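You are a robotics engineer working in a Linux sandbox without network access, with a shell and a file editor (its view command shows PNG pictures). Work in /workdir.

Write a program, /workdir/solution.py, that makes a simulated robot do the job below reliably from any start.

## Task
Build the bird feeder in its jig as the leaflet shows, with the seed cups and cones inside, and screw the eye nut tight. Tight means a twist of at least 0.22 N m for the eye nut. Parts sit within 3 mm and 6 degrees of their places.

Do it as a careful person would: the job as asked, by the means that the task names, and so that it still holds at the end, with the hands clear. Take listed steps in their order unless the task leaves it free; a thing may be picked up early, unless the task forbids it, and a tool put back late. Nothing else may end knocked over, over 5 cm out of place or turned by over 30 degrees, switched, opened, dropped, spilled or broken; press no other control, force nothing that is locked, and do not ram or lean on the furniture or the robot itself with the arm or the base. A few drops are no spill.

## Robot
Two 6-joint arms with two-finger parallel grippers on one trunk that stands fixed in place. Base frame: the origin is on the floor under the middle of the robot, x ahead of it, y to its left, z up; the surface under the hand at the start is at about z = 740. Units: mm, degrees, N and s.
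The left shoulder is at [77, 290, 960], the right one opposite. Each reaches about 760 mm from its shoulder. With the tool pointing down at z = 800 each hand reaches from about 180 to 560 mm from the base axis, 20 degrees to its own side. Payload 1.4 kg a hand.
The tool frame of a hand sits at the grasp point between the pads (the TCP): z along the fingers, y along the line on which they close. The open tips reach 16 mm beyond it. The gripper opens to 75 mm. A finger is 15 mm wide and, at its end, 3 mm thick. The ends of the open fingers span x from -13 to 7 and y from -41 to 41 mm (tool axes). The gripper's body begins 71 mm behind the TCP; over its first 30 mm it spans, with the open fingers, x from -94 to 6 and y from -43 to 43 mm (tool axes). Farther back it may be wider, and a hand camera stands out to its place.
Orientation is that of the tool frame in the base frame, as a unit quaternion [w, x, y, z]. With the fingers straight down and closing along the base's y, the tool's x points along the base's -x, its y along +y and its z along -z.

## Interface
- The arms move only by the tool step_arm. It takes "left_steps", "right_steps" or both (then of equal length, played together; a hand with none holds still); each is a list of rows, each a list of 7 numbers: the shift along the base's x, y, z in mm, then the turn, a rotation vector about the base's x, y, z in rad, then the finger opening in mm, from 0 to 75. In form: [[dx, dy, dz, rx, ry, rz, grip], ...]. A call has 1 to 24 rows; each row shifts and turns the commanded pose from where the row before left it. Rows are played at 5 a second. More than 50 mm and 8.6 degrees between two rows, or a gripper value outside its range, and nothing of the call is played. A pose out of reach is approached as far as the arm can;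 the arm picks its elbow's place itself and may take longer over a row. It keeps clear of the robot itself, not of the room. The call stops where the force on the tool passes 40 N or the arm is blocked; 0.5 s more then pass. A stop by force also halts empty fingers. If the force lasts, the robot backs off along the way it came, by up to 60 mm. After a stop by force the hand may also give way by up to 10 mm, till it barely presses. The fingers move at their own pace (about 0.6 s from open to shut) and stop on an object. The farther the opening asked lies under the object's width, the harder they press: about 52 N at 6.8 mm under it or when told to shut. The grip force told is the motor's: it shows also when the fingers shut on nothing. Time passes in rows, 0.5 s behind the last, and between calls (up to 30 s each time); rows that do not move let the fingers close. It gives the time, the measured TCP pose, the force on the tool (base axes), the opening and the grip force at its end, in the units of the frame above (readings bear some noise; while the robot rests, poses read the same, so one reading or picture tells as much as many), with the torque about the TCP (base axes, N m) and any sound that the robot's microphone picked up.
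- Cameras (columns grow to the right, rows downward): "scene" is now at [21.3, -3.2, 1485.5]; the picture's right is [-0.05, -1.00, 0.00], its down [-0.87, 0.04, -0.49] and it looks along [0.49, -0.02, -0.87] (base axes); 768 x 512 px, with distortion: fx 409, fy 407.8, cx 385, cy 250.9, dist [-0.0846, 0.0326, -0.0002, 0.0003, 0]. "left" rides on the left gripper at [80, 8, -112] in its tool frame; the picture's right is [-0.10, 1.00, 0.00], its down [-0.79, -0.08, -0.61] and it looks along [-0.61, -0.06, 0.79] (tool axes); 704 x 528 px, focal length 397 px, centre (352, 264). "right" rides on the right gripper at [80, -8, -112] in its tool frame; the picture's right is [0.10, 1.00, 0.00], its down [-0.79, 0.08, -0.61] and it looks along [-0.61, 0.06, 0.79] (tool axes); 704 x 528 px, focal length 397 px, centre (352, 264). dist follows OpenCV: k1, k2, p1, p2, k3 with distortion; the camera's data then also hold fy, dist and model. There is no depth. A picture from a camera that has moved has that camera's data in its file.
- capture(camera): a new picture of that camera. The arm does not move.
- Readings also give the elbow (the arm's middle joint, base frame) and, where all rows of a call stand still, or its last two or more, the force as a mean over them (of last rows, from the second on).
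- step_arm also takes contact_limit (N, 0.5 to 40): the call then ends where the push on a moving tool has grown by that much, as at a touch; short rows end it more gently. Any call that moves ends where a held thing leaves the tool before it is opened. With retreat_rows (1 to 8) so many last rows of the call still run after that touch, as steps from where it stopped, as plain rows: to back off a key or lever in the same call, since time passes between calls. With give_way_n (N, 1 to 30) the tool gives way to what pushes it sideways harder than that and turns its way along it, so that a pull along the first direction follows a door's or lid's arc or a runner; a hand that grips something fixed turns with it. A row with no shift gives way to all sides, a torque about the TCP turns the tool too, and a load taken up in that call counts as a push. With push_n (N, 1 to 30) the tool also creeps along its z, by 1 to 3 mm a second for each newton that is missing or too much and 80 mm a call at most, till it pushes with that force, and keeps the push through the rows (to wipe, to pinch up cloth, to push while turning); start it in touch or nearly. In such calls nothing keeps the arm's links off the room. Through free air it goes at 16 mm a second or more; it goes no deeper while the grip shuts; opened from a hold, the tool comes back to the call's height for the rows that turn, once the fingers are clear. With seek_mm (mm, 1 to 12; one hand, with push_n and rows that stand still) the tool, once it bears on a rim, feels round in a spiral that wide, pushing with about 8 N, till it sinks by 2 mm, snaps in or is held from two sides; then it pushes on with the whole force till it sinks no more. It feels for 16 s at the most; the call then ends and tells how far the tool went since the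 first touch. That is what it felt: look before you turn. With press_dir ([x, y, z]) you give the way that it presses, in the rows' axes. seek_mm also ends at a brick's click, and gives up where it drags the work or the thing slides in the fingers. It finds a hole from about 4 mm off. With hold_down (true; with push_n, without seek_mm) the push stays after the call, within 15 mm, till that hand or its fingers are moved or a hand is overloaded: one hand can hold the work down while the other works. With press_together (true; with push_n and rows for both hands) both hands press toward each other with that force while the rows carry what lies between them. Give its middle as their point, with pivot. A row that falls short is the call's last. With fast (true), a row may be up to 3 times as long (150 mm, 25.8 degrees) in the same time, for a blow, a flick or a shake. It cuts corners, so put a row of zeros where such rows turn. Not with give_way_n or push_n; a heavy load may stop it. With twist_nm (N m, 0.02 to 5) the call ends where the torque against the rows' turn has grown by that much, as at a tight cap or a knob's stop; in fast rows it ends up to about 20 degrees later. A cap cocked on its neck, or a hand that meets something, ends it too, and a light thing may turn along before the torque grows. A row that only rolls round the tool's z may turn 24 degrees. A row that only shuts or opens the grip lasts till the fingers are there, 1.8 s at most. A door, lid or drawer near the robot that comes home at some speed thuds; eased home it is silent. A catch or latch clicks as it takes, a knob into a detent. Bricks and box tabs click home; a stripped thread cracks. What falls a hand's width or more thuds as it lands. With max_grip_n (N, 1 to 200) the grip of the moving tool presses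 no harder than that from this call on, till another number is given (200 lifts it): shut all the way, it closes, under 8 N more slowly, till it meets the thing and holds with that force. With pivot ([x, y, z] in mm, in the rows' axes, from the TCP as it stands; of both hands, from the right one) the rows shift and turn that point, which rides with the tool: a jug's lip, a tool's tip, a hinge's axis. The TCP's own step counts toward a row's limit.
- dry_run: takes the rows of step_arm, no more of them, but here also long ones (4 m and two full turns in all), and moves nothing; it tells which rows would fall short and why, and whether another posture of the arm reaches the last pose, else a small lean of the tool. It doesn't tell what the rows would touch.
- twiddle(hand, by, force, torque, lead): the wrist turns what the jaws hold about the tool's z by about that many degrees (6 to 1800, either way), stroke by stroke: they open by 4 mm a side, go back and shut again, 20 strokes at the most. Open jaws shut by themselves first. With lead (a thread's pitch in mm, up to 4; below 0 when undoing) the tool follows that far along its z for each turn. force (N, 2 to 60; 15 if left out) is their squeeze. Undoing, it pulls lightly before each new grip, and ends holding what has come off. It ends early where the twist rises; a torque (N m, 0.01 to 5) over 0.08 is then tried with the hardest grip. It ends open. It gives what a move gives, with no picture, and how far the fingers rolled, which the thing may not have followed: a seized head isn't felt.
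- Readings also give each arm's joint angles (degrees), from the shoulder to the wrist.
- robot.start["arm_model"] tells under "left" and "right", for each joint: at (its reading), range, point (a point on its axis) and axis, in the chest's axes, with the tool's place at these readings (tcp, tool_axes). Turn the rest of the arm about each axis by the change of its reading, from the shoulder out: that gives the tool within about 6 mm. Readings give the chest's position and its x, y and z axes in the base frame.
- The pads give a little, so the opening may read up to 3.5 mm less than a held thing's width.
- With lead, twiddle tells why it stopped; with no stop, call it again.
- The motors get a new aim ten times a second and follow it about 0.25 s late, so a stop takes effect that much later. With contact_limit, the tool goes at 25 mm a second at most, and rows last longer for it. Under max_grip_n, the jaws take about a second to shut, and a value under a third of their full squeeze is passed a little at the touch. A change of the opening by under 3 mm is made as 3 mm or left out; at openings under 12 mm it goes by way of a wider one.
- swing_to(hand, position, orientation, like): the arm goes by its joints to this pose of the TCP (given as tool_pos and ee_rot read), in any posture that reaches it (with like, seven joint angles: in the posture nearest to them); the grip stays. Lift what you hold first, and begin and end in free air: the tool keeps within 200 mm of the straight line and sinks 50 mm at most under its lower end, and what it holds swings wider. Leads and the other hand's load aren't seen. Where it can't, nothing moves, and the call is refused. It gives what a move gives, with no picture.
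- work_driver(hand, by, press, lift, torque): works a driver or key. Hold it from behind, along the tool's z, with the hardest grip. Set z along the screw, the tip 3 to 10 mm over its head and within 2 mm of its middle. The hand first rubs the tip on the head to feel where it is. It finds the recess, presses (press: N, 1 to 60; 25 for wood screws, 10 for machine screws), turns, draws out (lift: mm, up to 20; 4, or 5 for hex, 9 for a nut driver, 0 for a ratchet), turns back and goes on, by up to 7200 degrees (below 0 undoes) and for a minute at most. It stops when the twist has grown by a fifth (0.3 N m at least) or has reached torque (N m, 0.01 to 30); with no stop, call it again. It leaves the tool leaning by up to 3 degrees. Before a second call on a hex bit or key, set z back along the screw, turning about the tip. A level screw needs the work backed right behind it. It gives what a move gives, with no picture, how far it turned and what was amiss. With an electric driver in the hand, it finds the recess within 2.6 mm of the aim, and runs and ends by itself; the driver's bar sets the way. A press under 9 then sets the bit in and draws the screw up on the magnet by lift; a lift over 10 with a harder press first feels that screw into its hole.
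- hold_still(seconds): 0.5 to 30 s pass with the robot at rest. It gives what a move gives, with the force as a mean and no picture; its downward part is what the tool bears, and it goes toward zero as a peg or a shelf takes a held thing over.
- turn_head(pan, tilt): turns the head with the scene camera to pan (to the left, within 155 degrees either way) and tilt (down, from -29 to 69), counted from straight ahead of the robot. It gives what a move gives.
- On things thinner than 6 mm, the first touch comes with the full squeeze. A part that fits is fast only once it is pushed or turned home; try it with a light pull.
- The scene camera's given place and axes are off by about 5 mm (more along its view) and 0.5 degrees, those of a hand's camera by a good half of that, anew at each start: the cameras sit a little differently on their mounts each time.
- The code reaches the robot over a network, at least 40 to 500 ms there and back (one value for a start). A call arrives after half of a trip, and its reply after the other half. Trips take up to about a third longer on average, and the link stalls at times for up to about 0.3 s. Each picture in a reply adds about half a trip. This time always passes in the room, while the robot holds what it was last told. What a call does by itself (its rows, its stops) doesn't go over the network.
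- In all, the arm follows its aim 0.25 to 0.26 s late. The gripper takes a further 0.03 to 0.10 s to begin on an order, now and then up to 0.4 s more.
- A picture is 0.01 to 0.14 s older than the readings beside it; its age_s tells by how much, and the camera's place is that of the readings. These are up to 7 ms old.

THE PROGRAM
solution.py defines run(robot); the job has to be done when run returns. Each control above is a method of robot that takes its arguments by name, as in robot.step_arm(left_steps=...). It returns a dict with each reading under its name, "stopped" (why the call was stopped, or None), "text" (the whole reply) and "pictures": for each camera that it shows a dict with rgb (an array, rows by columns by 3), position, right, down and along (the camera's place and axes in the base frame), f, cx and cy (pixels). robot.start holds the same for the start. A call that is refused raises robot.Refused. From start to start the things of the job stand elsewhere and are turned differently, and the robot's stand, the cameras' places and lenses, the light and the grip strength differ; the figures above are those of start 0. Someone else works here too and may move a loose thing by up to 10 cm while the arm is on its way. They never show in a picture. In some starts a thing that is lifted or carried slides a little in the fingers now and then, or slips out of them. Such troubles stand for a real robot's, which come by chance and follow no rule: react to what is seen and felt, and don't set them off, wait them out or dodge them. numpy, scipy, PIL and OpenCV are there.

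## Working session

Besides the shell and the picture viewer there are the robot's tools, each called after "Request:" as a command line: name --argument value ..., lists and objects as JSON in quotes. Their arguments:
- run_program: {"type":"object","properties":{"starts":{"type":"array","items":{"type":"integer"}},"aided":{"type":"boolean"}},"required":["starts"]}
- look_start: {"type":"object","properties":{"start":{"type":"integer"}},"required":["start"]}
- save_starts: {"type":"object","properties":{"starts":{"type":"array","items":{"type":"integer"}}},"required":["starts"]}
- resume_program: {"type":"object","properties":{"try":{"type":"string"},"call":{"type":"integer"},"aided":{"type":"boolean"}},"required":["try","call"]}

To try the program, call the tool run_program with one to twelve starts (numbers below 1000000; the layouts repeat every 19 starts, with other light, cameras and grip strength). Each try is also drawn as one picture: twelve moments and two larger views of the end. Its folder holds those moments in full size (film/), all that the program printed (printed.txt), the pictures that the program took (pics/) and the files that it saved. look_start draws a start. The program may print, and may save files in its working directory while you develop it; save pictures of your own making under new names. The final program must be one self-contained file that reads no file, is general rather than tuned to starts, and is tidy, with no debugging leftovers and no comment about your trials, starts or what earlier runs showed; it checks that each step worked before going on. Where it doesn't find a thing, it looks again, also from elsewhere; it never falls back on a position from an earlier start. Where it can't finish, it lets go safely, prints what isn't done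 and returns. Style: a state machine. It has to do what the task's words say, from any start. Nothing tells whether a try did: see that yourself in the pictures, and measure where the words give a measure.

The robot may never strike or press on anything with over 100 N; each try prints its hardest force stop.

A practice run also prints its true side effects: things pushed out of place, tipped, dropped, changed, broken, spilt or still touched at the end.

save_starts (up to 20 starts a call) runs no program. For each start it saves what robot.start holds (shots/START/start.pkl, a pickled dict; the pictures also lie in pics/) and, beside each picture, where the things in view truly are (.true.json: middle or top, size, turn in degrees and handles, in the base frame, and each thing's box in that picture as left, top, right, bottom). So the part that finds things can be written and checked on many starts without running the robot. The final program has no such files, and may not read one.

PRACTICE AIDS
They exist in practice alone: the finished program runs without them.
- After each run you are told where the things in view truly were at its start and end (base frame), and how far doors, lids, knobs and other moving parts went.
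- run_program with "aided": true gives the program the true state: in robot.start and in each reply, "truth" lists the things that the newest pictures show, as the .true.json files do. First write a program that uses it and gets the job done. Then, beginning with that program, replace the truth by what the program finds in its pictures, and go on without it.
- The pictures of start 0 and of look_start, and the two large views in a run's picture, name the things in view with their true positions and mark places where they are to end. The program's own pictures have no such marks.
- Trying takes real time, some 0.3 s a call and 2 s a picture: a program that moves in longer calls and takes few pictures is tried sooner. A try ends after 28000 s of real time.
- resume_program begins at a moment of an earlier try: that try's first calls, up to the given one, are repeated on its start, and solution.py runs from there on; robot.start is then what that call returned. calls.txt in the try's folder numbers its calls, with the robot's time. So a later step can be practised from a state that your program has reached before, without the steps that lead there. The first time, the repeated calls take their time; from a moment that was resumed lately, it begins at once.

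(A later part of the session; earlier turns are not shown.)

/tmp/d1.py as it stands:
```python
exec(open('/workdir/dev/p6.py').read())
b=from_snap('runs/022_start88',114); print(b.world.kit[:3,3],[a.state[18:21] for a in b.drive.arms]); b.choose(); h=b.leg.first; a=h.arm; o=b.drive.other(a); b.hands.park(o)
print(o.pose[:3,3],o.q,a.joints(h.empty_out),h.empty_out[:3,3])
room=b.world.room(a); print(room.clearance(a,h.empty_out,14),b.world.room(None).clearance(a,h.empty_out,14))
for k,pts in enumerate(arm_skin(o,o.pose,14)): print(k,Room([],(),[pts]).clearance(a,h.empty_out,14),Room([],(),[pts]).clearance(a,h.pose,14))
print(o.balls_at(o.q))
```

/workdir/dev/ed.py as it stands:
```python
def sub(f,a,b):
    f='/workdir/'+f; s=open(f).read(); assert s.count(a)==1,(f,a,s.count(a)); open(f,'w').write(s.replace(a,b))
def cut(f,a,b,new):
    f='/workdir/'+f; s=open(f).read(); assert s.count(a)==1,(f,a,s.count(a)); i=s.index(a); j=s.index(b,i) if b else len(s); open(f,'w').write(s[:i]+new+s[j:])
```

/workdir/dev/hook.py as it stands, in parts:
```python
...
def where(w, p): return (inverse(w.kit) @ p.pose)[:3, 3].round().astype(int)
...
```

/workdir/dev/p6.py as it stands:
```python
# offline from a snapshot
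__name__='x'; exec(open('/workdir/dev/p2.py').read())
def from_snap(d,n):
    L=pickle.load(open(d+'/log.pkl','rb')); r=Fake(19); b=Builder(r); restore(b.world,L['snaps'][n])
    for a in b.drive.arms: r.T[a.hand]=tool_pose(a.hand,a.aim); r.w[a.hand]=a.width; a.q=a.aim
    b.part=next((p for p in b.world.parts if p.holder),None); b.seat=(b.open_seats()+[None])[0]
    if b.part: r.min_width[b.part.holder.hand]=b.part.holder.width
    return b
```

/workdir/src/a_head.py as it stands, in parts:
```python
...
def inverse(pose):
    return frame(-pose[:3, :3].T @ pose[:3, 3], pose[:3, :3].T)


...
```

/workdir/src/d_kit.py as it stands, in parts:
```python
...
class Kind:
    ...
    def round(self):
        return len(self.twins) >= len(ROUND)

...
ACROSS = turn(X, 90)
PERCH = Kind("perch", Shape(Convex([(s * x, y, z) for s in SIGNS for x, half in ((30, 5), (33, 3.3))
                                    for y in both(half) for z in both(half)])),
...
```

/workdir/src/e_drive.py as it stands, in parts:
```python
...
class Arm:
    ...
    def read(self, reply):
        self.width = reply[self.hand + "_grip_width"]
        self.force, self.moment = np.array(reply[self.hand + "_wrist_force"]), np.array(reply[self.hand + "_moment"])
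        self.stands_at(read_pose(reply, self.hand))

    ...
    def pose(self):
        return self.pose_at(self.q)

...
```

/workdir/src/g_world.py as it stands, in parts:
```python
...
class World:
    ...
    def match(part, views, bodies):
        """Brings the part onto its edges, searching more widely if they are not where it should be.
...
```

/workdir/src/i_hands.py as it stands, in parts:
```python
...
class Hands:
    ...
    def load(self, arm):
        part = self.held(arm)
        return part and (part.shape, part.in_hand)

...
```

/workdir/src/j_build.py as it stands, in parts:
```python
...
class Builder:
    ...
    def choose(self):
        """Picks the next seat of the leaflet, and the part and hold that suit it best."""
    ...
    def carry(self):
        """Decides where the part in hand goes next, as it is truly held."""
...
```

```bash
cd /workdir; sed -i 's/Fake(19)/Fake(1)/' dev/p6.py; python3 - <<'E'
exec(open('dev/ed.py').read())
sub('src/d_kit.py','((30, 5), (33, 3.3))','((31.5, 5), (33, 3.5))')
E
export OMP_NUM_THREADS=1; python3 /tmp/d1.py; for n in 77 79 81 86 88 94; do echo == $n; grep -E "Trouble|is in\.|Not done" runs/022_start$n/printed.txt | uniq -c | head -40; done
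```

```text
[ 443.59 -118.71  778.  ] [array([-24.63,   4.68,  -0.16]), array([-3.  ,  1.22, -0.24])]
   == take perch [-128  268  -17] for 3 call 114 cost 3.8 left g [ 26.1   0.  -13.8] z [ 0.2  0.  -1. ] [ 0.2  0.  -1. ] stop 0 sl 28  3s
[ 279.31 -448.62 1012.19] [-30.04   7.49  89.23  83.64  89.68 -30.61] [ 31.92  18.16 126.52  30.84  96.23  28.53] [281.14 147.24 804.38]
14.0 14.0
0 14.0 14.0
1 14.0 14.0
2 14.0 14.0
[[  84.87 -314.52 1049.05]
 [  91.84 -318.45 1108.52]
 [  98.81 -322.39 1167.98]
 [ 105.08 -325.93 1221.5 ]
 [ 110.95 -329.24 1280.78]
 [ 146.27 -349.18 1276.08]
 [ 181.59 -369.12 1271.38]
 [ 216.9  -389.06 1266.67]
 [ 252.22 -409.   1261.97]
 [ 287.53 -428.94 1257.26]
 [ 322.85 -448.87 1252.56]
 [ 323.05 -448.98 1202.59]
 [ 370.94 -476.02 1178.58]
 [ 323.04 -448.98 1178.59]]
== 77
      1 A perch is in.
      1 Trouble: the perch has slipped out.
      8 Trouble: no way was found to take a perch.
      1 Not done: put in a perch; put in a perch; put in a perch; put in a seed cup; put in a seed cup; put in a cone; put in a cone; put in a gable; put in a gable; put in a side rail; put in a side rail; put in a ridge beam; put in a roof slat; put in a roof slat; put in a roof slat; put in a roof slat; put in a ridge board; put in a spacer; put in a eye nut; tighten the eye nut.
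== 79
      4 A perch is in.
      2 A seed cup is in.
      2 A cone is in.
      2 A gable is in.
      2 A side rail is in.
      1 A ridge beam is in.
      3 Trouble: the roof slat is not seen where it should be.
      1 A roof slat is in.
      3 Trouble: no way was found to take a roof slat.
      1 Trouble: the roof slat did not go in.
      1 A roof slat is in.
      3 Trouble: no way was found to take a roof slat.
      1 Trouble: the roof slat is not quite in its seat.
      1 A roof slat is in.
      9 Trouble: no way was found to take a roof slat.
      1 Not done: put in a roof slat; put in a ridge board; put in a spacer; put in a eye nut; tighten the eye nut.
== 81
      1 Trouble: the perch is not quite in its seat.
      8 Trouble: the perch can't be put anywhere as it is held.
      1 Not done: put in a perch; put in a perch; put in a perch; put in a perch; put in a seed cup; put in a seed cup; put in a cone; put in a cone; put in a gable; put in a gable; put in a side rail; put in a side rail; put in a ridge beam; put in a roof slat; put in a roof slat; put in a roof slat; put in a roof slat; put in a ridge board; put in a spacer; put in a eye nut; tighten the eye nut.
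== 86
      1 A perch is in.
      1 Trouble: the perch did not go in.
      2 A perch is in.
      1 Trouble: the fingers missed the perch.
      1 Trouble: the perch is not seen where it should be.
      6 Trouble: the perch can't be put anywhere as it is held.
      1 Not done: put in a perch; put in a seed cup; put in a seed cup; put in a cone; put in a cone; put in a gable; put in a gable; put in a side rail; put in a side rail; put in a ridge beam; put in a roof slat; put in a roof slat; put in a roof slat; put in a roof slat; put in a ridge board; put in a spacer; put in a eye nut; tighten the eye nut.
== 88
      3 A perch is in.
      9 Trouble: no way was found for the arm.
      1 Not done: put in a perch; put in a seed cup; put in a seed cup; put in a cone; put in a cone; put in a gable; put in a gable; put in a side rail; put in a side rail; put in a ridge beam; put in a roof slat; put in a roof slat; put in a roof slat; put in a roof slat; put in a ridge board; put in a spacer; put in a eye nut; tighten the eye nut.
== 94
      9 Trouble: the perch can't be put anywhere as it is held.
      1 Not done: put in a perch; put in a perch; put in a perch; put in a perch; put in a seed cup; put in a seed cup; put in a cone; put in a cone; put in a gable; put in a gable; put in a side rail; put in a side rail; put in a ridge beam; put in a roof slat; put in a roof slat; put in a roof slat; put in a roof slat; put in a ridge board; put in a spacer; put in a eye nut; tighten the eye nut.
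```

```bash
cd /workdir; grep -v "look" runs/022_start88/printed.txt | grep -E "==|--|Trouble|survey" | cut -c1-220 | sed -n 1,24p; echo; grep -v "look" runs/022_start94/printed.txt | grep -E "==|--|Trouble|survey|shut" | cut -c1-220 | sed -n 1,8p; echo; grep -E "==|--|Trouble|survey|shut|END" runs/022_start81/printed.txt | cut -c1-220 | sed -n 1,12p;  echo; grep -E "==|--|Trouble|survey|shut|END" runs/022_start77/printed.txt | cut -c1-260 | sed -n 1,12p
```

```text
   survey [('board', 5.4, -39, 458, -33, 4), ('d cup', 5.2, 82, 473, -38, 3), (' beam', 3.9, 40, -358, -8, 1), ('e nut', 3.4, -12, -434, -23, 96), ('pacer', 3.2, -93, -401, -24, 1), ('cone', 2.7, -206, -208, -38, 2), ('d
   == take perch [-128  142  -17] for 0 call 24 cost 3.5 right g [  2.9  -0.  -13.8] z [ 0.2  0.  -1. ] [ 0.2  0.  -1. ] stop 0 sl 34  1s
   -- fit perch [-129  140   15] for 0 call 34 cost 1.0 right g [-0.3  0.3 13.1] z [ 0.1  0.  -1. ] [ 0.2 -0.  -1. ] stop 0 sl 37  0s
   == take perch [-128  184  -17] for 1 call 55 cost 4.1 right g [ 7.5  0.  13.3] z [ 0.3  0.  -0.9] [ 0.3  0.  -0.9] stop 0 sl 38  1s
   -- fit perch [-129  182   16] for 1 call 65 cost 0.4 right g [ 8.2  0.4 14.3] z [ 0.3  0.  -0.9] [ 0.4 -0.  -0.9] stop 0 sl 41  0s
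   == take perch [-128  226  -17] for 2 call 85 cost 3.8 right g [26.1 -0.  13.8] z [ 0.2  0.  -1. ] [ 0.2  0.  -1. ] stop 0 sl 42  1s
   -- fit perch [-127  220   15] for 2 call 95 cost 0.1 right g [-30.9   0.6  13.1] z [ 0.2 -0.  -1. ] [ 0.2 -0.  -1. ] stop 0 sl 40  0s
   == take perch [-128  268  -17] for 3 call 114 cost 3.8 right g [26.1 -0.  13.8] z [ 0.2  0.  -1. ] [ 0.2  0.  -1. ] stop 0 sl 54  1s
Trouble: no way was found for the arm.
   survey [('board', 5.4, -39, 458, -33, 4), ('d cup', 5.2, 82, 473, -38, 3), (' beam', 3.9, 40, -358, -8, 1), ('e nut', 3.4, -12, -434, -23, 96), ('pacer', 3.2, -93, -401, -24, 1), ('cone', 2.7, -206, -208, -38, 2), ('d
   == take perch [-128  268  -17] for 3 call 126 cost 4.0 right g [26.1 -0.  13.8] z [ 0.2  0.  -1. ] [ 0.2  0.  -1. ] stop 0 sl 54  0s
Trouble: no way was found for the arm.
   survey [('board', 5.4, -39, 458, -33, 4), ('d cup', 5.2, 82, 473, -38, 3), (' beam', 3.9, 40, -358, -8, 1), ('e nut', 3.4, -12, -434, -23, 96), ('pacer', 3.2, -93, -401, -24, 1), ('cone', 2.7, -206, -208, -38, 2), ('d
   == take perch [-128  268  -17] for 3 call 138 cost 4.2 right g [ 26.1   0.  -13.8] z [ 0.2  0.  -1. ] [ 0.2  0.  -1. ] stop 0 sl 54  0s
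Trouble: no way was found for the arm.
   survey [('board', 5.4, -39, 458, -33, 4), ('d cup', 5.2, 82, 473, -38, 3), (' beam', 3.9, 40, -358, -8, 1), ('e nut', 3.4, -12, -434, -23, 96), ('pacer', 3.2, -93, -401, -24, 1), ('cone', 2.7, -206, -208, -38, 2), ('d
   == take perch [-128  268  -17] for 3 call 150 cost 4.6 right g [ 26.1   0.  -13.8] z [ 0.2  0.  -1. ] [ 0.2  0.  -1. ] stop 0 sl 54  0s
Trouble: no way was found for the arm.
   survey [('board', 5.4, -39, 458, -33, 4), ('d cup', 5.2, 82, 473, -38, 3), (' beam', 3.9, 40, -358, -8, 1), ('e nut', 3.4, -12, -434, -23, 96), ('pacer', 3.2, -93, -401, -24, 1), ('cone', 2.7, -206, -208, -38, 2), ('d
   == take perch [-128  268  -17] for 3 call 162 cost 5.2 right g [20.1 -0.  13.8] z [ 0.2  0.  -1. ] [ 0.2  0.  -1. ] stop 0 sl 54  0s
Trouble: no way was found for the arm.
   survey [('board', 5.4, -39, 458, -33, 4), ('d cup', 5.2, 82, 473, -38, 3), (' beam', 3.9, 40, -358, -8, 1), ('e nut', 3.4, -12, -434, -23, 96), ('pacer', 3.2, -93, -401, -24, 1), ('cone', 2.7, -206, -208, -38, 2), ('d
   == take perch [-128  268  -17] for 3 call 174 cost 4.5 right g [26.1 -0.  13.8] z [ 0.2  0.  -1. ] [ 0.2  0.  -1. ] stop 0 sl 54  0s
Trouble: no way was found for the arm.

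   survey [('board', 6.6, 31, 451, -33, 15), ('pacer', 5.1, 1, -437, -31, 1), ('e nut', 3.8, -23, -392, -16, 105), ('cone', 3.5, -147, -65, -31, 1), (' beam', 3.5, 40, -358, -7, 0), ('d cup', 3.2, -145, 322, -30, 1), ('c
   == take perch [-128  142  -17] for 0 call 24 cost 13.9 left g [ 1.8 -0.  15. ] z [ 0.1  0.  -1. ] [-0.  -0.1 -1. ] stop 0 sl 28 RELAY 11s
   shut [ 0.1 -1.1 -1.4  0.  -0.1 -0.2] 9.0 10 [ 0.2 -0.3 -0.8]
   -- set_down perch [-127  142   15] for 0 call 34 cost 13.3 left g [-4.2  0.1 13.8] z [ 0.1 -0.  -1. ] [ 0.  -0.1 -1. ] stop 0 sl 34 RELAY 5s
   == take perch [-174 -209  -24] for 0 call 47 cost 5.2 left g [  2.1  -0.  -13.8] z [-0.  -0.4 -0.9] [ 0.4  0.  -0.9] stop 0 sl 39  3s
   shut [-1.7 -0.7  0.2 -0.2 -0.2 -0.1] 8.6 10 [-0.1  0.8 -0.3]
   -- fit perch [-175 -208    6] for 0 call 57 cost 1.0 left g [ 0.6  0.4 13.6] z [-0.  -0.4 -0.9] [ 0.4  0.  -0.9] stop 0 sl 39  0s
   -- fit perch [111 -48  29] for 0 call 60 cost 3.7 left g [ 0.9  0.4 12.1] z [ 0.4 -0.  -0.9] [ 0.3  0.  -0.9] stop 0 sl 28  0s

   survey [('board', 5.6, 120, 439, -38, 1), (' beam', 4.3, 40, -358, -7, 0), ('pacer', 4.0, -136, -270, -24, 1), ('cone', 3.4, -170, -67, -31, 1), ('cone', 3.4, -157, 51, -29, 1), ('d cup', 3.3, -149, 370, -30, 2), ('e 
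   == take perch [-128  142  -17] for 0 call 24 cost 11.6 left g [  8.8   0.  -15. ] z [ 0.1 -0.  -1. ] [ 0.1 -0.  -1. ] stop 8 sl 22  5s
   shut [ 0.4  0.8 -0.2 -0.   0.1 -0.1] 9.0 10 [ 2.1 -0.1  0.1]
   -- fit perch [-126  141   15] for 0 call 34 cost 5.1 left g [-10.7   0.   15. ] z [ 0.1 -0.  -1. ] [ 0.1  0.  -1. ] stop 8 sl 26  0s
   END   [ 0.8  0.  -3.2] tilt [ 0.1  2.7 -0.7] F [ 0.3  0.2 -0.5]
Trouble: the perch is not quite in its seat.
   survey [('perch', 0.0, 84, -45, -11, 3), ('board', 5.6, 120, 439, -38, 1), (' beam', 4.3, 40, -358, -7, 0), ('pacer', 4.0, -136, -270, -24, 1), ('cone', 3.4, -170, -67, -31, 1), ('cone', 3.4, -157, 51, -29, 1), ('d cu
   == take perch [ 84 -45 -11] for 0 call 76 cost 2.4 left g [6.6 0.  8.4] z [ 0.5  0.  -0.9] [ 0.5 -0.  -0.9] stop 0 sl 63  1s
   shut [ 5.5  3.8  1.  -0.5  0.7  0. ] 8.7 10 [-0.7  0.9  2.4]
Trouble: the perch can't be put anywhere as it is held.
Trouble: the perch can't be put anywhere as it is held.
Trouble: the perch can't be put anywhere as it is held.

   survey [('board', 5.7, -19, 452, -34, 2), ('d cup', 5.6, -123, 3, -29, 1), ('pacer', 5.5, -46, -392, -25, 1), (' beam', 4.1, 41, -358, -8, 1), ('cone', 4.0, -67, -187, -30, 2), ('d cup', 3.3, -145, 398, -31, 3), ('cone', 3.2, -155, 77, -30, 2), ('e nut', 2.
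   == take perch [-128  142  -17] for 0 call 24 cost 4.8 right g [ -0.2  -0.  -12.6] z [ 0.6 -0.  -0.8] [ 0.6 -0.  -0.8] stop 0 sl 43  1s
   shut [ 0.5 -1.2  0.2  0.2  0.2 -0.1] 8.8 10 [-0.8  0.3 -0.1]
   -- fit perch [-130  141   14] for 0 call 34 cost 1.2 right g [ 3.   0.6 11.6] z [ 0.5  0.  -0.8] [ 0.6 -0.  -0.8] stop 0 sl 41  0s
   END   [ 0.6 -0.1  0.8] tilt [0.3 2.2 0.6] F [-0.4 -0.4 -0.3]
   == take perch [-128  184  -17] for 1 call 62 cost 6.4 left g [ 3.2  0.  10.9] z [ 0.6 -0.  -0.8] [ 0.6 -0.  -0.8] stop 0 sl 37  1s
   shut [ 0.2 -0.4  0.1  0.1  0.   0.1] 8.8 10 [-0.3 -0.6 -0.6]
   -- fit perch [-127  184   14] for 1 call 72 cost 7.5 left g [ 4.6 -0.3 11.7] z [ 0.6 -0.  -0.8] [ 0.7  0.  -0.7] stop 13 sl 34  0s
Trouble: the perch has slipped out.
   survey [('board', 5.7, -19, 452, -34, 2), ('d cup', 5.6, -123, 3, -29, 1), ('pacer', 5.5, -46, -392, -25, 1), (' beam', 4.1, 41, -358, -8, 1), ('cone', 4.0, -67, -187, -30, 2), ('d cup', 3.3, -145, 398, -31, 3), ('cone', 3.2, -155, 77, -30, 2), ('e nut', 2.
Trouble: no way was found to take a perch.
   survey [('board', 5.7, -19, 452, -34, 2), ('d cup', 5.6, -123, 3, -29, 1), ('pacer', 5.5, -46, -392, -25, 1), (' beam', 4.1, 41, -358, -8, 1), ('cone', 4.0, -67, -187, -30, 2), ('d cup', 3.3, -145, 398, -31, 3), ('cone', 3.2, -155, 77, -30, 2), ('e nut', 2.
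```

View /workdir/start0/pics/000_scene.png

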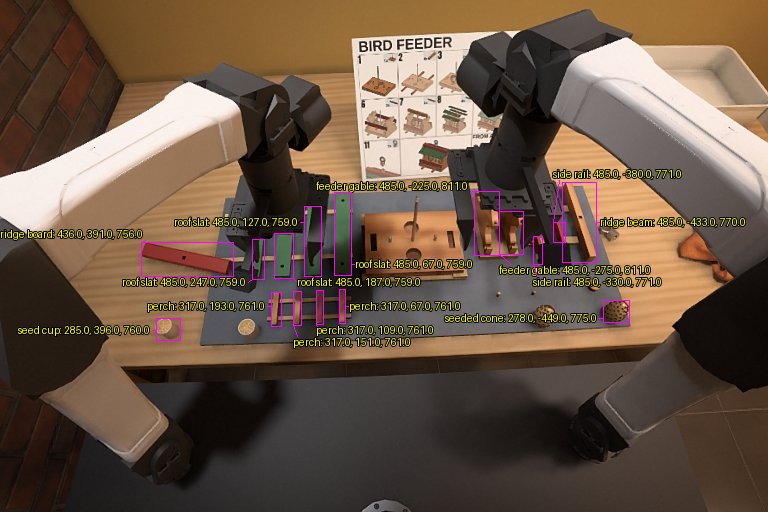

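```bash
cd /workdir; sed -n '/^class Floor/,/^def /p' src/g_find.py; ls runs/022_start77; ls runs/022_start77/film; cat dev/t43.py
```

```text
class Floor:
    """The heights of the table and of what is known to lie on it."""

    def __init__(self, kit, bodies):
        self.corner = kit[:2, 3] - (320, 800)
        cells = self.corner + 4 * np.stack(np.meshgrid(range(200), range(400), indexing="ij"), -1)
        on_mat = MAT.distance(apply(inverse(kit), np.c_[cells.reshape(-1, 2), np.full(80000, kit[2, 3] + MAT_TOP - 1)])) < 0
        self.heights = np.where(on_mat, MAT_TOP, TABLE_TOP).reshape(200, 400) + kit[2, 3]
        for body in bodies:
            points = apply(body.pose, body.shape.skin)
            np.maximum.at(self.heights, self.cells(points), points[:, 2])

    def cells(self, points):
        return tuple(((points[..., k] - self.corner[k]) / 4).round().astype(int).clip(0, size - 1) for k, size in enumerate((200, 400)))

    def settle(self, kind, rest, places, headings):
        """The poses in which a part comes to rest on what lies under it."""
        poses = np.tile(np.eye(4), (len(places), 1, 1))
        poses[:, :3, :3] = Rotation.from_rotvec(np.outer(headings, Z)).as_matrix()
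        poses[:, :2, 3] = places[:, :2]
        lying = rest @ shift(*-kind.shape.centre)
        skin = apply(lying, kind.shape.skin)
        under = skin[skin[:, 2] < skin[:, 2].min() + 3]
        under = under[np.linspace(0, len(under) - 1, 40).astype(int)]
        heights = self.heights[self.cells(under @ poses[:, :3, :3].transpose(0, 2, 1) + poses[:, None, :3, 3])] - under[:, 2]
        slopes = np.linspace(-0.2, 0.2, 17) if kind.long else np.zeros(1)
        lifts = (heights[:, None] - slopes[:, None] * under[:, 0]).max(2) + 4 * abs(slopes)
        poses[:, 2, 3] = lifts.min(1) - 4 * abs(slopes[lifts.argmin(1)])
        poses[:, :3, :3] = poses[:, :3, :3] @ Rotation.from_rotvec(np.outer(-slopes[lifts.argmin(1)], Y)).as_matrix()
        return poses @ lying

    def free_places(self, kind, rests, kit):
        """Poses in which a part can be laid on the mat well away from all else, each with a cost."""
        level = self.heights - kit[2, 3] - MAT_TOP
        to_things, to_edge = (4 * cv2.distanceTransform(np.uint8(free), cv2.DIST_L2, 5) for free in (level < 1, level > -1))
        grid = apply(kit, np.array(list(itertools.product(range(-175, 140, 15), range(-390, 400, 15), [0]))))
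        found = []
        for rank, rest in enumerate(rests):
            lying = rest @ shift(*-kind.shape.centre)
            skin = apply(lying, kind.shape.skin)
            rim = skin[ConvexHull(skin[:, :2]).vertices]
            rim = np.vstack([rim[::len(rim) // 12 + 1] * share for share in (1, 0.75, 0.5, 0.25)])
            for heading in (0,) if kind.round and not rank else range(0, 360, 30):
                cells = self.cells(grid[:, None] + apply(turn(Z, heading), rim))
                spare = np.minimum(to_things[cells].min(1), 8 * to_edge[cells].min(1))
                costs = np.where(spare > 18, 8 * np.exp(-spare / 30) + 3 * (rank > 0), np.inf)
                while costs.min() < np.inf:
                    x, y, _ = grid[costs.argmin()]
                    found.append((costs.min(), shift(x, y, kit[2, 3] + MAT_TOP - skin[:, 2].min()) @ turn(Z, heading) @ lying))
                    costs[np.linalg.norm(grid[:, :2] - (x, y), axis=1) < (40 if kind.round and not rank else 150)] = np.inf
        return found


def resting_doubt(kind, pose):
calls.txt
film
film.png
fixes.pkl
log.pkl
pics
printed.txt
solution.py
00_0s.png
01_17s.png
02_59s.png
03_87s.png
04_131s.png
05_170s.png
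06_243s.png
07_308s.png
08_390s.png
09_443s.png
10_524s.png
11_552s.png
# zooms on given calls: dir half scale cols n...
exec(open('/workdir/dev/all.py').read())
KINDS = {k.name: k for k in (PERCH, CUP, CONE, GABLE, RAIL, BEAM, SLAT, BOARD, BEAD, NUT)}
L=run_log(sys.argv[1]); half,s,cols=map(int,sys.argv[2:5]); ns=list(map(int,sys.argv[5:])); ims=[]
for k in L['looks']:
    for n,cam,pose in k['views']:
        if n in ns:
            v=View(load(L['pic'][n])); v.pose=pose
            parts=[(Body(KINDS[name].shape,p),f) for name,p,f in k['parts']]
            bodies=[Body(BASE,k['kit']),Body(JIG_AND_RACKS,k['kit'])]+[p for p,_ in parts]+[Body(gripper(round(x[2]),False),x[1],traced=False) for x in k['arms'].values()]
            f=[p for p,f in parts if f]
            if half and f: c=v.project(apply(f[0].pose,f[0].shape.centre)).astype(int).clip(half,v.size-half); crop=(c[0]-half,c[1]-half,c[0]+half,c[1]+half)
            else: crop=None
            ims.append(overlay(v,bodies,s,crop,pitch=float(os.environ.get('PITCH',3)),label='%d %s'%(n,cam)))
stack(ims,n=cols)
```

```bash
cd /workdir; export OMP_NUM_THREADS=1; grep -v "look" runs/022_start79/printed.txt | grep -E "==|--|Trouble|shut|END|is in" | cut -c1-200 | awk '/slat/{f=1} f' | uniq | head -60; python3 - <<'E'
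import pickle
for n in (77,81,86,94,79):
    L=pickle.load(open('runs/022_start%d/log.pkl'%n,'rb')); print(n,sorted(L['snaps'])[-14:])
E
```

```text
   == take roof slat [ 40 142 -18] for 13 call 583 cost 13.8 left g [31.3  0.   4.5] z [ 0.8  0.  -0.6] [-0.2 -0.8 -0.6] stop 0.0 sl 16  4s
Trouble: the roof slat is not seen where it should be.
   == take roof slat [ 40 142 -18] for 13 call 599 cost 13.8 left g [31.3  0.  -4.5] z [ 0.8  0.  -0.6] [-0.2 -0.8 -0.6] stop 0.0 sl 16  3s
Trouble: the roof slat is not seen where it should be.
   == take roof slat [ 40 142 -18] for 13 call 615 cost 15.1 left g [31.3  0.  -4.5] z [ 0.8  0.  -0.6] [-0.2 -0.8 -0.6] stop 0.0 sl 17  3s
Trouble: the roof slat is not seen where it should be.
   == take roof slat [ 40 202 -18] for 13 call 631 cost 7.2 left g [-10.7  -0.   -9.5] z [ 0.8  0.  -0.6] [-0.2 -0.8 -0.6] stop 0.0 sl 19  4s
   shut [-5.4  1.   1.2 -0.  -0.5 -0.2] 31.0 32 [0.  1.1 0.7]
   -- fit roof slat [ 42 201  12] for 13 call 641 cost 3.4 left g [-14.4  -0.    5.9] z [ 0.8  0.  -0.7] [-0.2 -0.8 -0.6] stop 0.0 sl 19  0s
   END   [-0.3  0.1 -2.  -0.5  0.1 -1.9] tilt [ 0.  -5.9  0.1] F [-3.   1.4 -0.7]
A roof slat is in.
Trouble: no way was found to take a roof slat.
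   == take roof slat [ 40 262 -18] for 14 call 704 cost 13.5 left g [ 26.8   0.  -12.6] z [ 0.5  0.  -0.9] [-0.2 -0.5 -0.9] stop 6.2 sl 9  0s
   shut [-5.9 -2.1 -1.9  0.1 -0.7  0.1] 31.0 32 [-1.5 -0.4 -0.5]
   -- hand_over roof slat [ 42 263  11] for 14 call 714 cost 16.5 left g [-31.7   0.1   8.1] z [ 0.5 -0.  -0.9] [ 0.7 -0.7 -0.2] stop 0.0 sl 14 HANDOVER 4s
   shut [-2.2 -2.4 -1.3  0.2 -0.2  0.1] 30.7 32 [-0.6 -0.5 -0.3]
   -- fit roof slat [-49  65 253] for 14 call 732 cost 14.3 right g [45.8  0.  -8.1] z [ 0.4  0.9 -0.1] [-0.1  0.6 -0.8] stop 6.2 sl 18  0s
Trouble: the roof slat did not go in.
   -- hand_over roof slat [ 31 -21 164] for 14 call 822 cost 15.1 right g [46.7 -0.  -8.1] z [-0.1  0.6 -0.8] [ 0.2  0.7 -0.6] stop 0.0 sl 31 HANDOVER 4s
   shut [-2.6  3.2  0.3 -0.1 -0.4  0.3] 31.0 32 [0.5 0.5 0.4]
   -- fit roof slat [-108 -139  192] for 14 call 841 cost 11.8 left g [-56.1   0.1  14.6] z [ 0.4 -0.9 -0.2] [-0.3 -0.4 -0.9] stop 6.2 sl 2  0s
   END   [-0.  -0.6 -0.8 -0.  -0.6 -0.6] tilt [ 0.1 -1.3 -0. ] F [-3.1  0.3 -0.9]
A roof slat is in.
Trouble: no way was found to take a roof slat.
   == take roof slat [ 40 322 -18] for 15 call 908 cost 6.5 left g [ 37.9   0.  -13. ] z [-0.  0. -1.] [ 0.4  0.  -0.9] stop 0.0 sl 37  10s
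   shut [-0.9  0.2 -1.   0.  -0.3 -0.2] 31.0 32 [-0.3 -0.2 -0.2]
   -- fit roof slat [ 41 322  11] for 15 call 918 cost 3.8 left g [-38.8   0.1  11.4] z [ 0.  0. -1.] [ 0.4  0.  -0.9] stop 6.2 sl 36  0s
   END   [-0.3  0.3 -2.6 -0.1  0.3 -2.7] tilt [-0.1 -8.1 -0.1] F [ 1.6 -2.9 -0.6]
Trouble: the roof slat is not quite in its seat.
   == take roof slat [-22   0 105] for 15 call 950 cost 5.5 right g [20.4  0.  14.3] z [ 0.5  0.  -0.9] [ 0.4  0.  -0.9] stop 0.0 sl 33  2s
   shut [-2.8 -1.8 -2.   0.  -0.3 -0.2] 31.0 32 [0.2 1.9 3. ]
   -- fit roof slat [-35  -2 150] for 15 call 960 cost 3.2 right g [-16.   -0.   11.3] z [ 0.4 -0.  -0.9] [ 0.4 -0.  -0.9] stop 6.2 sl 33  0s
   END   [ 0.6 -0.6 -0.6  0.7 -0.6 -0.2] tilt [ 0.1  0.5 -0.1] F [ 0.8  2.6 -1. ]
A roof slat is in.
Trouble: no way was found to take a roof slat.
77 [167, 178, 180, 191, 193, 204, 206, 217, 219, 230, 232, 243, 245, 256]
81 [15, 24, 34, 65, 76, 86, 87, 88, 89, 90, 91, 92, 93]
86 [294, 304, 309, 320, 324, 330, 342, 354, 364, 365, 366, 367, 368, 369]
94 [24, 34, 47, 57, 60, 62, 63, 64, 65, 66, 67, 68, 69, 70]
79 [1000, 1011, 1013, 1024, 1026, 1037, 1039, 1050, 1052, 1063, 1065, 1076, 1078, 1089]
```

```bash
cd /workdir; cat > dev/st.py <<'E'
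# per-fit statistics: python3 dev/st.py runs/022_*
import sys,re,collections
S=collections.defaultdict(list)
for d in sys.argv[1:]:
    cur=None; out=[]
    for l in open(d+'/printed.txt'):
        m=re.match(r'\s+-- fit (.*?) \[.*for (\d+) call (\d+)',l)
        if m: cur=[m.group(1),int(m.group(2)),0,0]; continue
        if cur:
            if l.startswith('   down'): cur[2]+=1
            if l.startswith('   push'): cur[3]+=1
            if l.startswith('   END') or l.startswith('Trouble'):
                if cur[2] or cur[3]: S[cur[0]].append('%d/%d%s'%(cur[2],cur[3],'!' if l[0]=='T' else ''))
                cur=None
for k,v in S.items(): print(k,' '.join(v))
E
python3 dev/st.py runs/019_* runs/020_* runs/021_* runs/022_*; awk '/call 732/{f=1} f' runs/022_start79/printed.txt | head -42 | cut -c1-150
```

```text
perch 2/2 8/1! 1/2 1/3 1/2 1/1 1/4 1/2 14/0! 7/3 1/3 1/2 1/2 1/2
seed cup 2/0 2/1
cone 1/3 1/1
gable 1/1 1/1
side rail 1/1 13/1
ridge beam 3/4
roof slat 1/3 14/0! 2/0 1/0 2/0
   -- fit roof slat [-49  65 253] for 14 call 732 cost 14.3 right g [45.8  0.  -8.1] z [ 0.4  0.9 -0.1] [-0.1  0.6 -0.8] stop 6.2 sl 18  0s
      look r#736 d2.3/0.9 l#737 d3.0/0.6 | [ 0.2 -1.9 -0.2 -0.7  0.3 -0.3] s0.76
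      look r#739 d2.2/0.4 l#740 d1.1/0.2 | [ 1.4 -2.3 -1.3 -0.5 -0.8 -0. ] s0.73
   hover [  2.    0.7 -10.5   1.4   0.7  -9.8] tilt [0.3 0.2 0.2] F [4.2 1.7 2.1]
   hover [  0.5   0.2 -11.    0.3   0.2 -10.5] tilt [0.2 0.3 0.1] F [4.7 0.7 1.5]
   down  [ -0.6   2.8  -8.4   0.4   2.7 -10.1] tilt [-0.6 -0.5 -0.4] F [-4.9 -2.2 -0.8]
      look r#745 d0.7/0.4 l#746 d1.0/0.1 | [-0.2 -0.4 -0.8 -0.2  0.7  0. ] s0.76
   hover [  0.1  -0.2 -10.    0.3  -0.2 -10.4] tilt [-0.1  0.3 -0.1] F [3.3 0.7 1.4]
   down  [ -0.1   3.   -8.1   1.    3.  -10. ] tilt [-0.7 -0.2 -0.4] F [1.  0.1 2.9]
      look r#750 d1.2/0.4 l#751 d1.1/0.1 | [ 0.1 -1.1 -1.8 -0.2 -0.3 -0.2] s0.81
   hover [  0.9   1.9 -12.3   0.4   1.9 -12.1] tilt [ 0.1 -0.3  0.2] F [3.5 1.7 1. ]
   down  [ 0.5  2.8 -6.8  1.2  2.8 -8.9] tilt [-0.8 -0.3 -0.3] F [ 3.  -0.1  3.9]
      look r#755 d0.9/0.3 l#756 d0.8/0.1 | [-0.7  0.1 -1.  -0.4 -0.7  0. ] s0.75
   hover [  2.   -0.4 -10.2   1.9  -0.4  -9.9] tilt [0.1 0.3 0. ] F [3.6 2.5 1. ]
   hover [ -0.7   0.7 -13.8  -0.3   0.7 -14. ] tilt [-0.1 -0.2 -0.1] F [2.1 0.5 0.1]
   hover [  0.1   0.6 -11.9   0.4   0.6 -12.3] tilt [-0.2 -0.1 -0.1] F [-2.9 -2.2 -1.4]
   down  [ 0.4  2.2 -7.2  1.5  2.2 -9.1] tilt [-0.7 -0.3 -0.4] F [3.  1.7 3.6]
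      look r#762 d1.4/0.3 l#763 d1.2/0.1 | [ 0.1 -1.7 -1.4 -0.2 -0.  -0.1] s0.75
   hover [ -3.3   1.1 -14.1  -3.7   1.1 -14.9] tilt [-0.3 -0.4  0.2] F [-2.8 -1.5 -1. ]
   hover [ -1.9   1.  -11.   -2.3   1.  -11.7] tilt [-0.2  0.   0.2] F [3.1 0.8 2.7]
   down  [ -3.3   2.9  -9.7  -3.3   2.9 -11. ] tilt [-0.5 -0.6 -0. ] F [3.4 0.7 7.8]
      look r#768 d2.0/0.3 l#769 d0.7/0.1 | [ 1.8 -1.5  0.9 -0.4  1.1 -0.2] s0.79
   hover [ -0.2  -0.8 -13.3  -0.6  -0.8 -13.6] tilt [-0.1  0.1  0.2] F [-3.2 -1.3 -1. ]
   hover [ 0.4 -0.8 -9.7 -0.  -0.8 -9.9] tilt [-0.1  0.4  0.1] F [-0.2  0.   0.2]
   hover [ -0.5  -0.7 -11.2  -0.7  -0.7 -11.8] tilt [-0.2  0.2  0.1] F [2.9 1.5 3.2]
   down  [ -0.2   1.1  -7.8  -0.1   1.1 -10.7] tilt [-1.  -0.4 -0. ] F [3.  0.4 6.1]
      look r#775 d1.6/0.5 l#776 d0.8/0.1 | [ 0.4 -1.3 -1.  -0.2  0.2 -0.1] s0.81
   hover [  1.1  -1.6 -10.5   0.3  -1.7  -9.9] tilt [0.2 0.2 0.3] F [4.4 1.  2.5]
   hover [  0.4  -0.1 -13.8   0.4  -0.1 -13.9] tilt [-0.  -0.3  0. ] F [-4.4 -2.  -0.5]
   hover [  0.3  -2.6 -12.3  -0.2  -2.6 -11.8] tilt [ 0.2 -0.   0.2] F [0.7 0.3 0.8]
   down  [-0.   1.8 -6.4  1.4  1.8 -8.4] tilt [-0.7 -0.3 -0.5] F [-4.2 -2.9  1.6]
      look r#782 d0.8/0.3 l#783 d0.5/0.1 | [-0.3  0.9 -0.4 -0.3  0.   0.1] s0.80
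   hover [  0.3   0.7 -11.3  -0.2   0.7 -11.9] tilt [-0.2  0.1  0.2] F [-3.3 -1.3 -0.6]
   hover [ -1.2   0.3 -10.8  -2.4   0.3 -11.1] tilt [-0.1  0.2  0.4] F [-3.7 -1.5 -0.6]
   down  [ -0.6   2.1  -8.   -1.3   2.1 -10.5] tilt [-0.9 -0.4  0.3] F [2.  1.3 6.7]
      look r#788 d2.0/0.3 l#789 d0.8/0.0 | [ 0.8 -2.2 -0.4 -0.7 -0.8 -0.1] s0.72
   hover [  4.4  -0.8 -10.5   1.   -0.8  -9.9] tilt [0.2 0.3 1.3] F [-2.5 -0.9 -1.7]
   hover [  4.1   0.1 -13.6   0.6   0.1 -13.2] tilt [ 0.1 -0.1  1.3] F [-4.  -0.5 -0.8]
   hover [  2.7  -0.2 -11.3  -0.6  -0.2 -10.7] tilt [0.2 0.1 1.2] F [1.6 1.6 2.1]
   down  [ 3.   0.7 -8.2  0.3  0.6 -8.5] tilt [-0.1 -0.5  1. ] F [0.8 0.2 4.9]
      look r#795 d0.8/0.4 l#796 d0.7/0.1 | [-0.4  0.2 -0.9 -0.7  0.7  0.2] s0.79
   hover [ -0.1   0.1 -12.4   0.4   0.1 -12.6] tilt [-0.1 -0.3 -0.2] F [-3.6 -1.3 -1.1]
```

```bash
cd /workdir; export OMP_NUM_THREADS=1; cat > /tmp/d2.py <<'E'
exec(open('/workdir/dev/p6.py').read())
for d,n in (('94',24),('94',62),('86',365),('77',178),('81',86)):
    b=from_snap('runs/022_start'+d,n); w=b.world
    print('=====',d,n,w.kit[:3,3],[(a.state[:6],a.state[18:21]) for a in b.drive.arms])
    print([(p.kind.name,*map(int,where(w,p)),round(np.degrees(np.arccos(p.pose[2,2].clip(-1,1))))) for p in w.parts if not p.seat and (not p.traced or p.holder)])
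    if b.part: print('in hand',b.part.holder.hand,inverse(b.part.in_hand)[:3].round(2).tolist())
    try: print(b.carry() if b.part else b.choose())
    except Trouble as t: print('T',t)
E
python3 /tmp/d2.py; awk '/call 57 /{f=1} f' runs/022_start94/printed.txt | head -8 | cut -c1-150; grep -B32 -m1 "fingers missed" runs/022_start86/printed.txt | cut -c1-170;  grep -A12 -m1 "fingers missed" runs/022_start86/printed.txt | cut -c1-170
```

```text
===== 94 24 [440.03  85.46 778.  ] [(array([-0.61, -0.49, -0.1 ,  0.46, -1.99,  0.14]), array([-4.2 , 12.65, -0.02])), (array([ 0.61,  0.67, -0.06,  5.17,  1.12,  1.19]), array([17.82,  8.4 ,  0.08]))]
[('ridge board', 31, 451, -33, 15), ('spacer', 1, -437, -31, 1), ('eye nut', -23, -392, -16, 105), ('cone', -147, -65, -31, 1), ('ridge beam', 40, -358, -7, 0), ('seed cup', -145, 322, -30, 1), ('cone', -209, -339, -38, 2), ('seed cup', -168, 480, -37, 1)]
<bound method wrap.<locals>.new of <x.Builder object at 0x7ff0c7be3b60>>
===== 94 62 [440.03  85.46 778.  ] [(array([-0.99, -0.29, -0.42,  1.  , -1.42, -0.49]), array([-3.47,  9.34, -0.71])), (array([ 0.61,  0.7 , -0.04,  5.25,  1.1 ,  1.19]), array([17.82,  8.4 ,  0.08]))]
[('perch', 106, -45, 34, 11), ('ridge board', 31, 451, -33, 15), ('spacer', 1, -437, -31, 1), ('eye nut', -23, -392, -16, 105), ('cone', -147, -65, -31, 1), ('ridge beam', 40, -358, -7, 0), ('seed cup', -145, 322, -30, 1), ('cone', -209, -339, -38, 2), ('seed cup', -168, 480, -37, 1)]
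in hand left [[-0.96, -0.02, 0.26, 2.78], [-0.01, 1.0, 0.02, 0.28], [-0.26, 0.01, -0.96, 8.49]]
T the perch can't be put anywhere as it is held
===== 86 365 [396.13  24.77 778.  ] [(array([-1.33, -0.56,  0.6 , -1.22, -1.27, -3.13]), array([-3.15, -3.71,  1.86])), (array([-0.51,  0.09, -0.68,  2.19, -1.4 , -1.4 ]), array([ 8.22, -1.88, -2.9 ]))]
[('ridge board', 40, 382, -22, 1), ('cone', -100, -285, -30, 1), ('seed cup', -28, 498, -38, 0), ('spacer', -163, -317, -24, 4), ('ridge beam', 40, -358, -8, 1), ('cone', -133, -218, -29, 3), ('seed cup', -151, 469, -25, 93), ('eye nut', -155, -470, -24, 103), ('perch', -159, -372, 123, 11)]
in hand right [[0.89, 0.03, 0.46, 20.58], [0.01, -1.0, 0.05, 0.55], [0.46, -0.04, -0.88, 9.69]]
T the perch can't be put anywhere as it is held
===== 77 178 [497.64 -24.78 778.  ] [(array([-0.32, -0.45, -0.15, -2.02, -0.4 ,  1.56]), array([-7.02,  1.38,  1.13])), (array([-0.09, -0.13, -1.03, -1.59,  0.93, -0.1 ]), array([-8.45,  2.64, -0.73]))]
[('ridge board', -19, 452, -34, 2), ('seed cup', -123, 3, -29, 1), ('spacer', -46, -392, -25, 1), ('ridge beam', 41, -358, -8, 1), ('cone', -67, -187, -30, 2), ('seed cup', -145, 398, -31, 3), ('cone', -155, 77, -30, 2), ('eye nut', 27, -447, -25, 98), ('perch', 95, 45, -16, 14)]
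<bound method wrap.<locals>.new of <x.Builder object at 0x7ff0c5035940>>
===== 81 86 [402.38  82.66 778.  ] [(array([ 0.34, -0.45, -0.08,  0.72,  1.06,  1.74]), array([11.15,  9.28, -0.46])), (array([-0.05,  0.08, -0.36,  1.08,  0.97, -1.07]), array([ 7.86, 11.44, -0.03]))]
[('perch', 125, -47, 34, 5), ('ridge board', 120, 439, -38, 1), ('ridge beam', 40, -358, -7, 0), ('spacer', -136, -270, -24, 1), ('cone', -170, -67, -31, 1), ('cone', -157, 51, -29, 1), ('seed cup', -149, 370, -30, 2), ('eye nut', -28, -428, -24, 106), ('seed cup', -74, 485, -37, 2)]
in hand left [[-0.85, -0.0, 0.53, -2.59], [0.01, 1.0, 0.02, -0.02], [-0.53, 0.02, -0.85, -10.32]]
T the perch can't be put anywhere as it is held
   -- fit perch [-175 -208    6] for 0 call 57 cost 1.0 left g [ 0.6  0.4 13.6] z [-0.  -0.4 -0.9] [ 0.4  0.  -0.9] stop 0 sl 39  0s
      look l#60 d3.8/0.4 | [ 0.6 -3.8  3.4 -0.5 -5.2  0.1] s0.61
   -- fit perch [111 -48  29] for 0 call 60 cost 3.7 left g [ 0.9  0.4 12.1] z [ 0.4 -0.  -0.9] [ 0.3  0.  -0.9] stop 0 sl 28  0s
      look l#62 d1.4/0.1 | [-2.1 -0.8  4.2 -0.3 -4.2  0.1] s0.62
Trouble: the perch can't be put anywhere as it is held.
Trouble: the perch can't be put anywhere as it is held.
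Trouble: the perch can't be put anywhere as it is held.
Trouble: the perch can't be put anywhere as it is held.
   down  [ -0.7  -0.3 -17.4] tilt [-0.   0.2 -0.3] F [ 1.  -2.2  2.1]
      look l#221 d1.3/0.1 r#222 d0.4/0.1 | [ 0.   0.1 -1.   0.1 -0.4  0.3] s0.64
   seen  [  0.   -0.1 -17.4] tilt [-0.3 -0.3 -0.2] F [ 1.  -2.2  2.1]
   push 0 [-0.4  0.2 -9.8] tilt [-0.1  0.3 -0.2] F [ 0.6 -2.3 -0.2]
   push 0 [-0.3 -0.1 -8.3] tilt [ 0.1  0.  -0.1] F [ 1.5 -2.4  3.1]
      look l#229 d1.7/0.3 r#230 d0.6/0.1 | [ 1.6  0.1 -1.7 -1.1 -5.1 -2. ] s0.72
   push 0 [-1.1 -0.8  0.9] tilt [ 0.1  0.1 -0.3] F [ 0.  -0.1  2. ]
      look l#235 d4.5/0.4 r#236 d0.3/0.1 | [ 0.3  0.8 -2.   0.2 -2.2  1.4] s0.81
   END   [-0.4  0.3  0.6] tilt [-1.2 -2.  -0.1] F [ 0.1 -0.1 -1.4]
A perch is in.
   == take cone [-130   14  -30] for 3 call 237 cost 3.2 right g [-1.3  0.  26. ] z [ 0.  0. -1.] [ 0. -0. -1.] stop 0 sl 28 BLOCKER 12s
      look r#241 d1.9/0.2 | [-1.  -0.4  3.3 -1.2 -1.7 -0. ] s0.58
      look r#243 d1.3/0.3 | [ 0.1  0.1 -0.3  0.2 -0.9  0. ] s0.54
   shut [ 1.1 -2.6  1.4  0.3  0.2  0. ] 35.0 36 [ 0.2  0.8 -0.1]
      look r#248 d0.5/0.3 | [ 0.9 -0.6 -2.3 -0.2  3.7 -0.1] s0.50
   -- set_down cone [-130   16    2] for 3 call 248 cost 2.8 right g [-1.8 -3.1 29.3] z [ 0.1 -0.  -1. ] [ 0.1  0.  -1. ] stop 0 sl 28 BLOCKER 1s
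      look r#250 d1.7/0.2 | [ 1.3  0.4  1.7  0.3 -0.2 -0. ] s0.52
      look r#252 d1.4/0.3 | [ 1.2  0.8  0.2  1.6  0.7 -0.1] s0.50
      look r#258 d0.8/0.2 | [ 1.9 -0.8 -0.7  0.9 -0.7 -0. ] s0.56
   == take perch [-128  268  -17] for 3 call 259 cost 19.6 left g [-0.8 -0.  14.9] z [-0.1 -0.  -1. ] [-0.   0.1 -1. ] stop 0 sl 30 RELAY 7s
      look l#262 d1.6/1.0 | [-0.8 -0.1  0.   0.1  0.8 -0. ] s0.81
      look l#264 d0.9/0.4 | [-0.2  0.   0.3 -0.4  0.5 -0. ] s0.82
   shut [-0.9 -1.8 -0.2  0.2 -0.   0.1] 9.1 10 [ 1.7 -0.7  2. ]
      look l#269 d1.1/0.3 | [ 1.9 -0.5 -0.  -0.6  2.7 -0.9] s0.77
   -- set_down perch [-128  269   15] for 3 call 269 cost 13.1 left g [-1.   0.1 14.9] z [-0.1 -0.  -1. ] [-0. -0. -1.] stop 0 sl 23 RELAY 6s
      look l#271 d4.8/0.9 | [-0.8  4.1 -5.  -0.4  2.7  0.5] s0.73
      look l#273 d1.8/0.4 | [ 0.7  1.2 -0.7 -0.1  0.4  0.5] s0.74
      look l#279 d3.3/0.4 | [-1.5  0.1  0.3 -2.3  3.4  0.3] s0.85
   == take perch [-146 -122  -23] for 3 call 280 cost 3.4 right g [ 23.7   0.  -14. ] z [-0.1 -0.1 -1. ] [ 0. -0. -1.] stop 0 sl 34  0s
      look r#285 d1.8/0.4 | [ 0.6  0.3  1.7 -1.6  4.5  0.2] s0.86
      look r#287 d1.3/0.3 | [-0.4 -0.3  1.5  0.5  1.   0.3] s0.86
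   shut [ 1.1 -1.1  1.7  0.2  0.4  0.1] 0.0 10 [ 0.   1.1 -0.3]
Trouble: the fingers missed the perch.
Trouble: the fingers missed the perch.
      look l#298 d0.8/0.9
      look l#300 d1.7/0.3
      look r#302 d1.1/0.4
      look r#304 d1.5/0.3
   survey [('perch', 0.0, -146, -122, -20, 10), ('board', 4.8, 40, 382, -22, 1), ('cone', 4.5, -100, -285, -30, 1), ('d cup', 4.3, -28, 498, -38, 0), ('pacer', 4.1, -163,
   == take perch [-146 -122  -20] for 3 call 304 cost 2.9 right g [24.5  0.  10. ] z [-0.2 -0.1 -1. ] [-0. -0. -1.] stop 0 sl 35  0s
      look r#307 d1.6/0.5 | [0. 0. 0. 0. 0. 0.] s0.34
Trouble: the perch is not seen where it should be.
      look l#314 d0.4/0.7
      look l#316 d1.3/0.2
      look r#318 d1.1/0.4
      look r#320 d1.1/0.4
```

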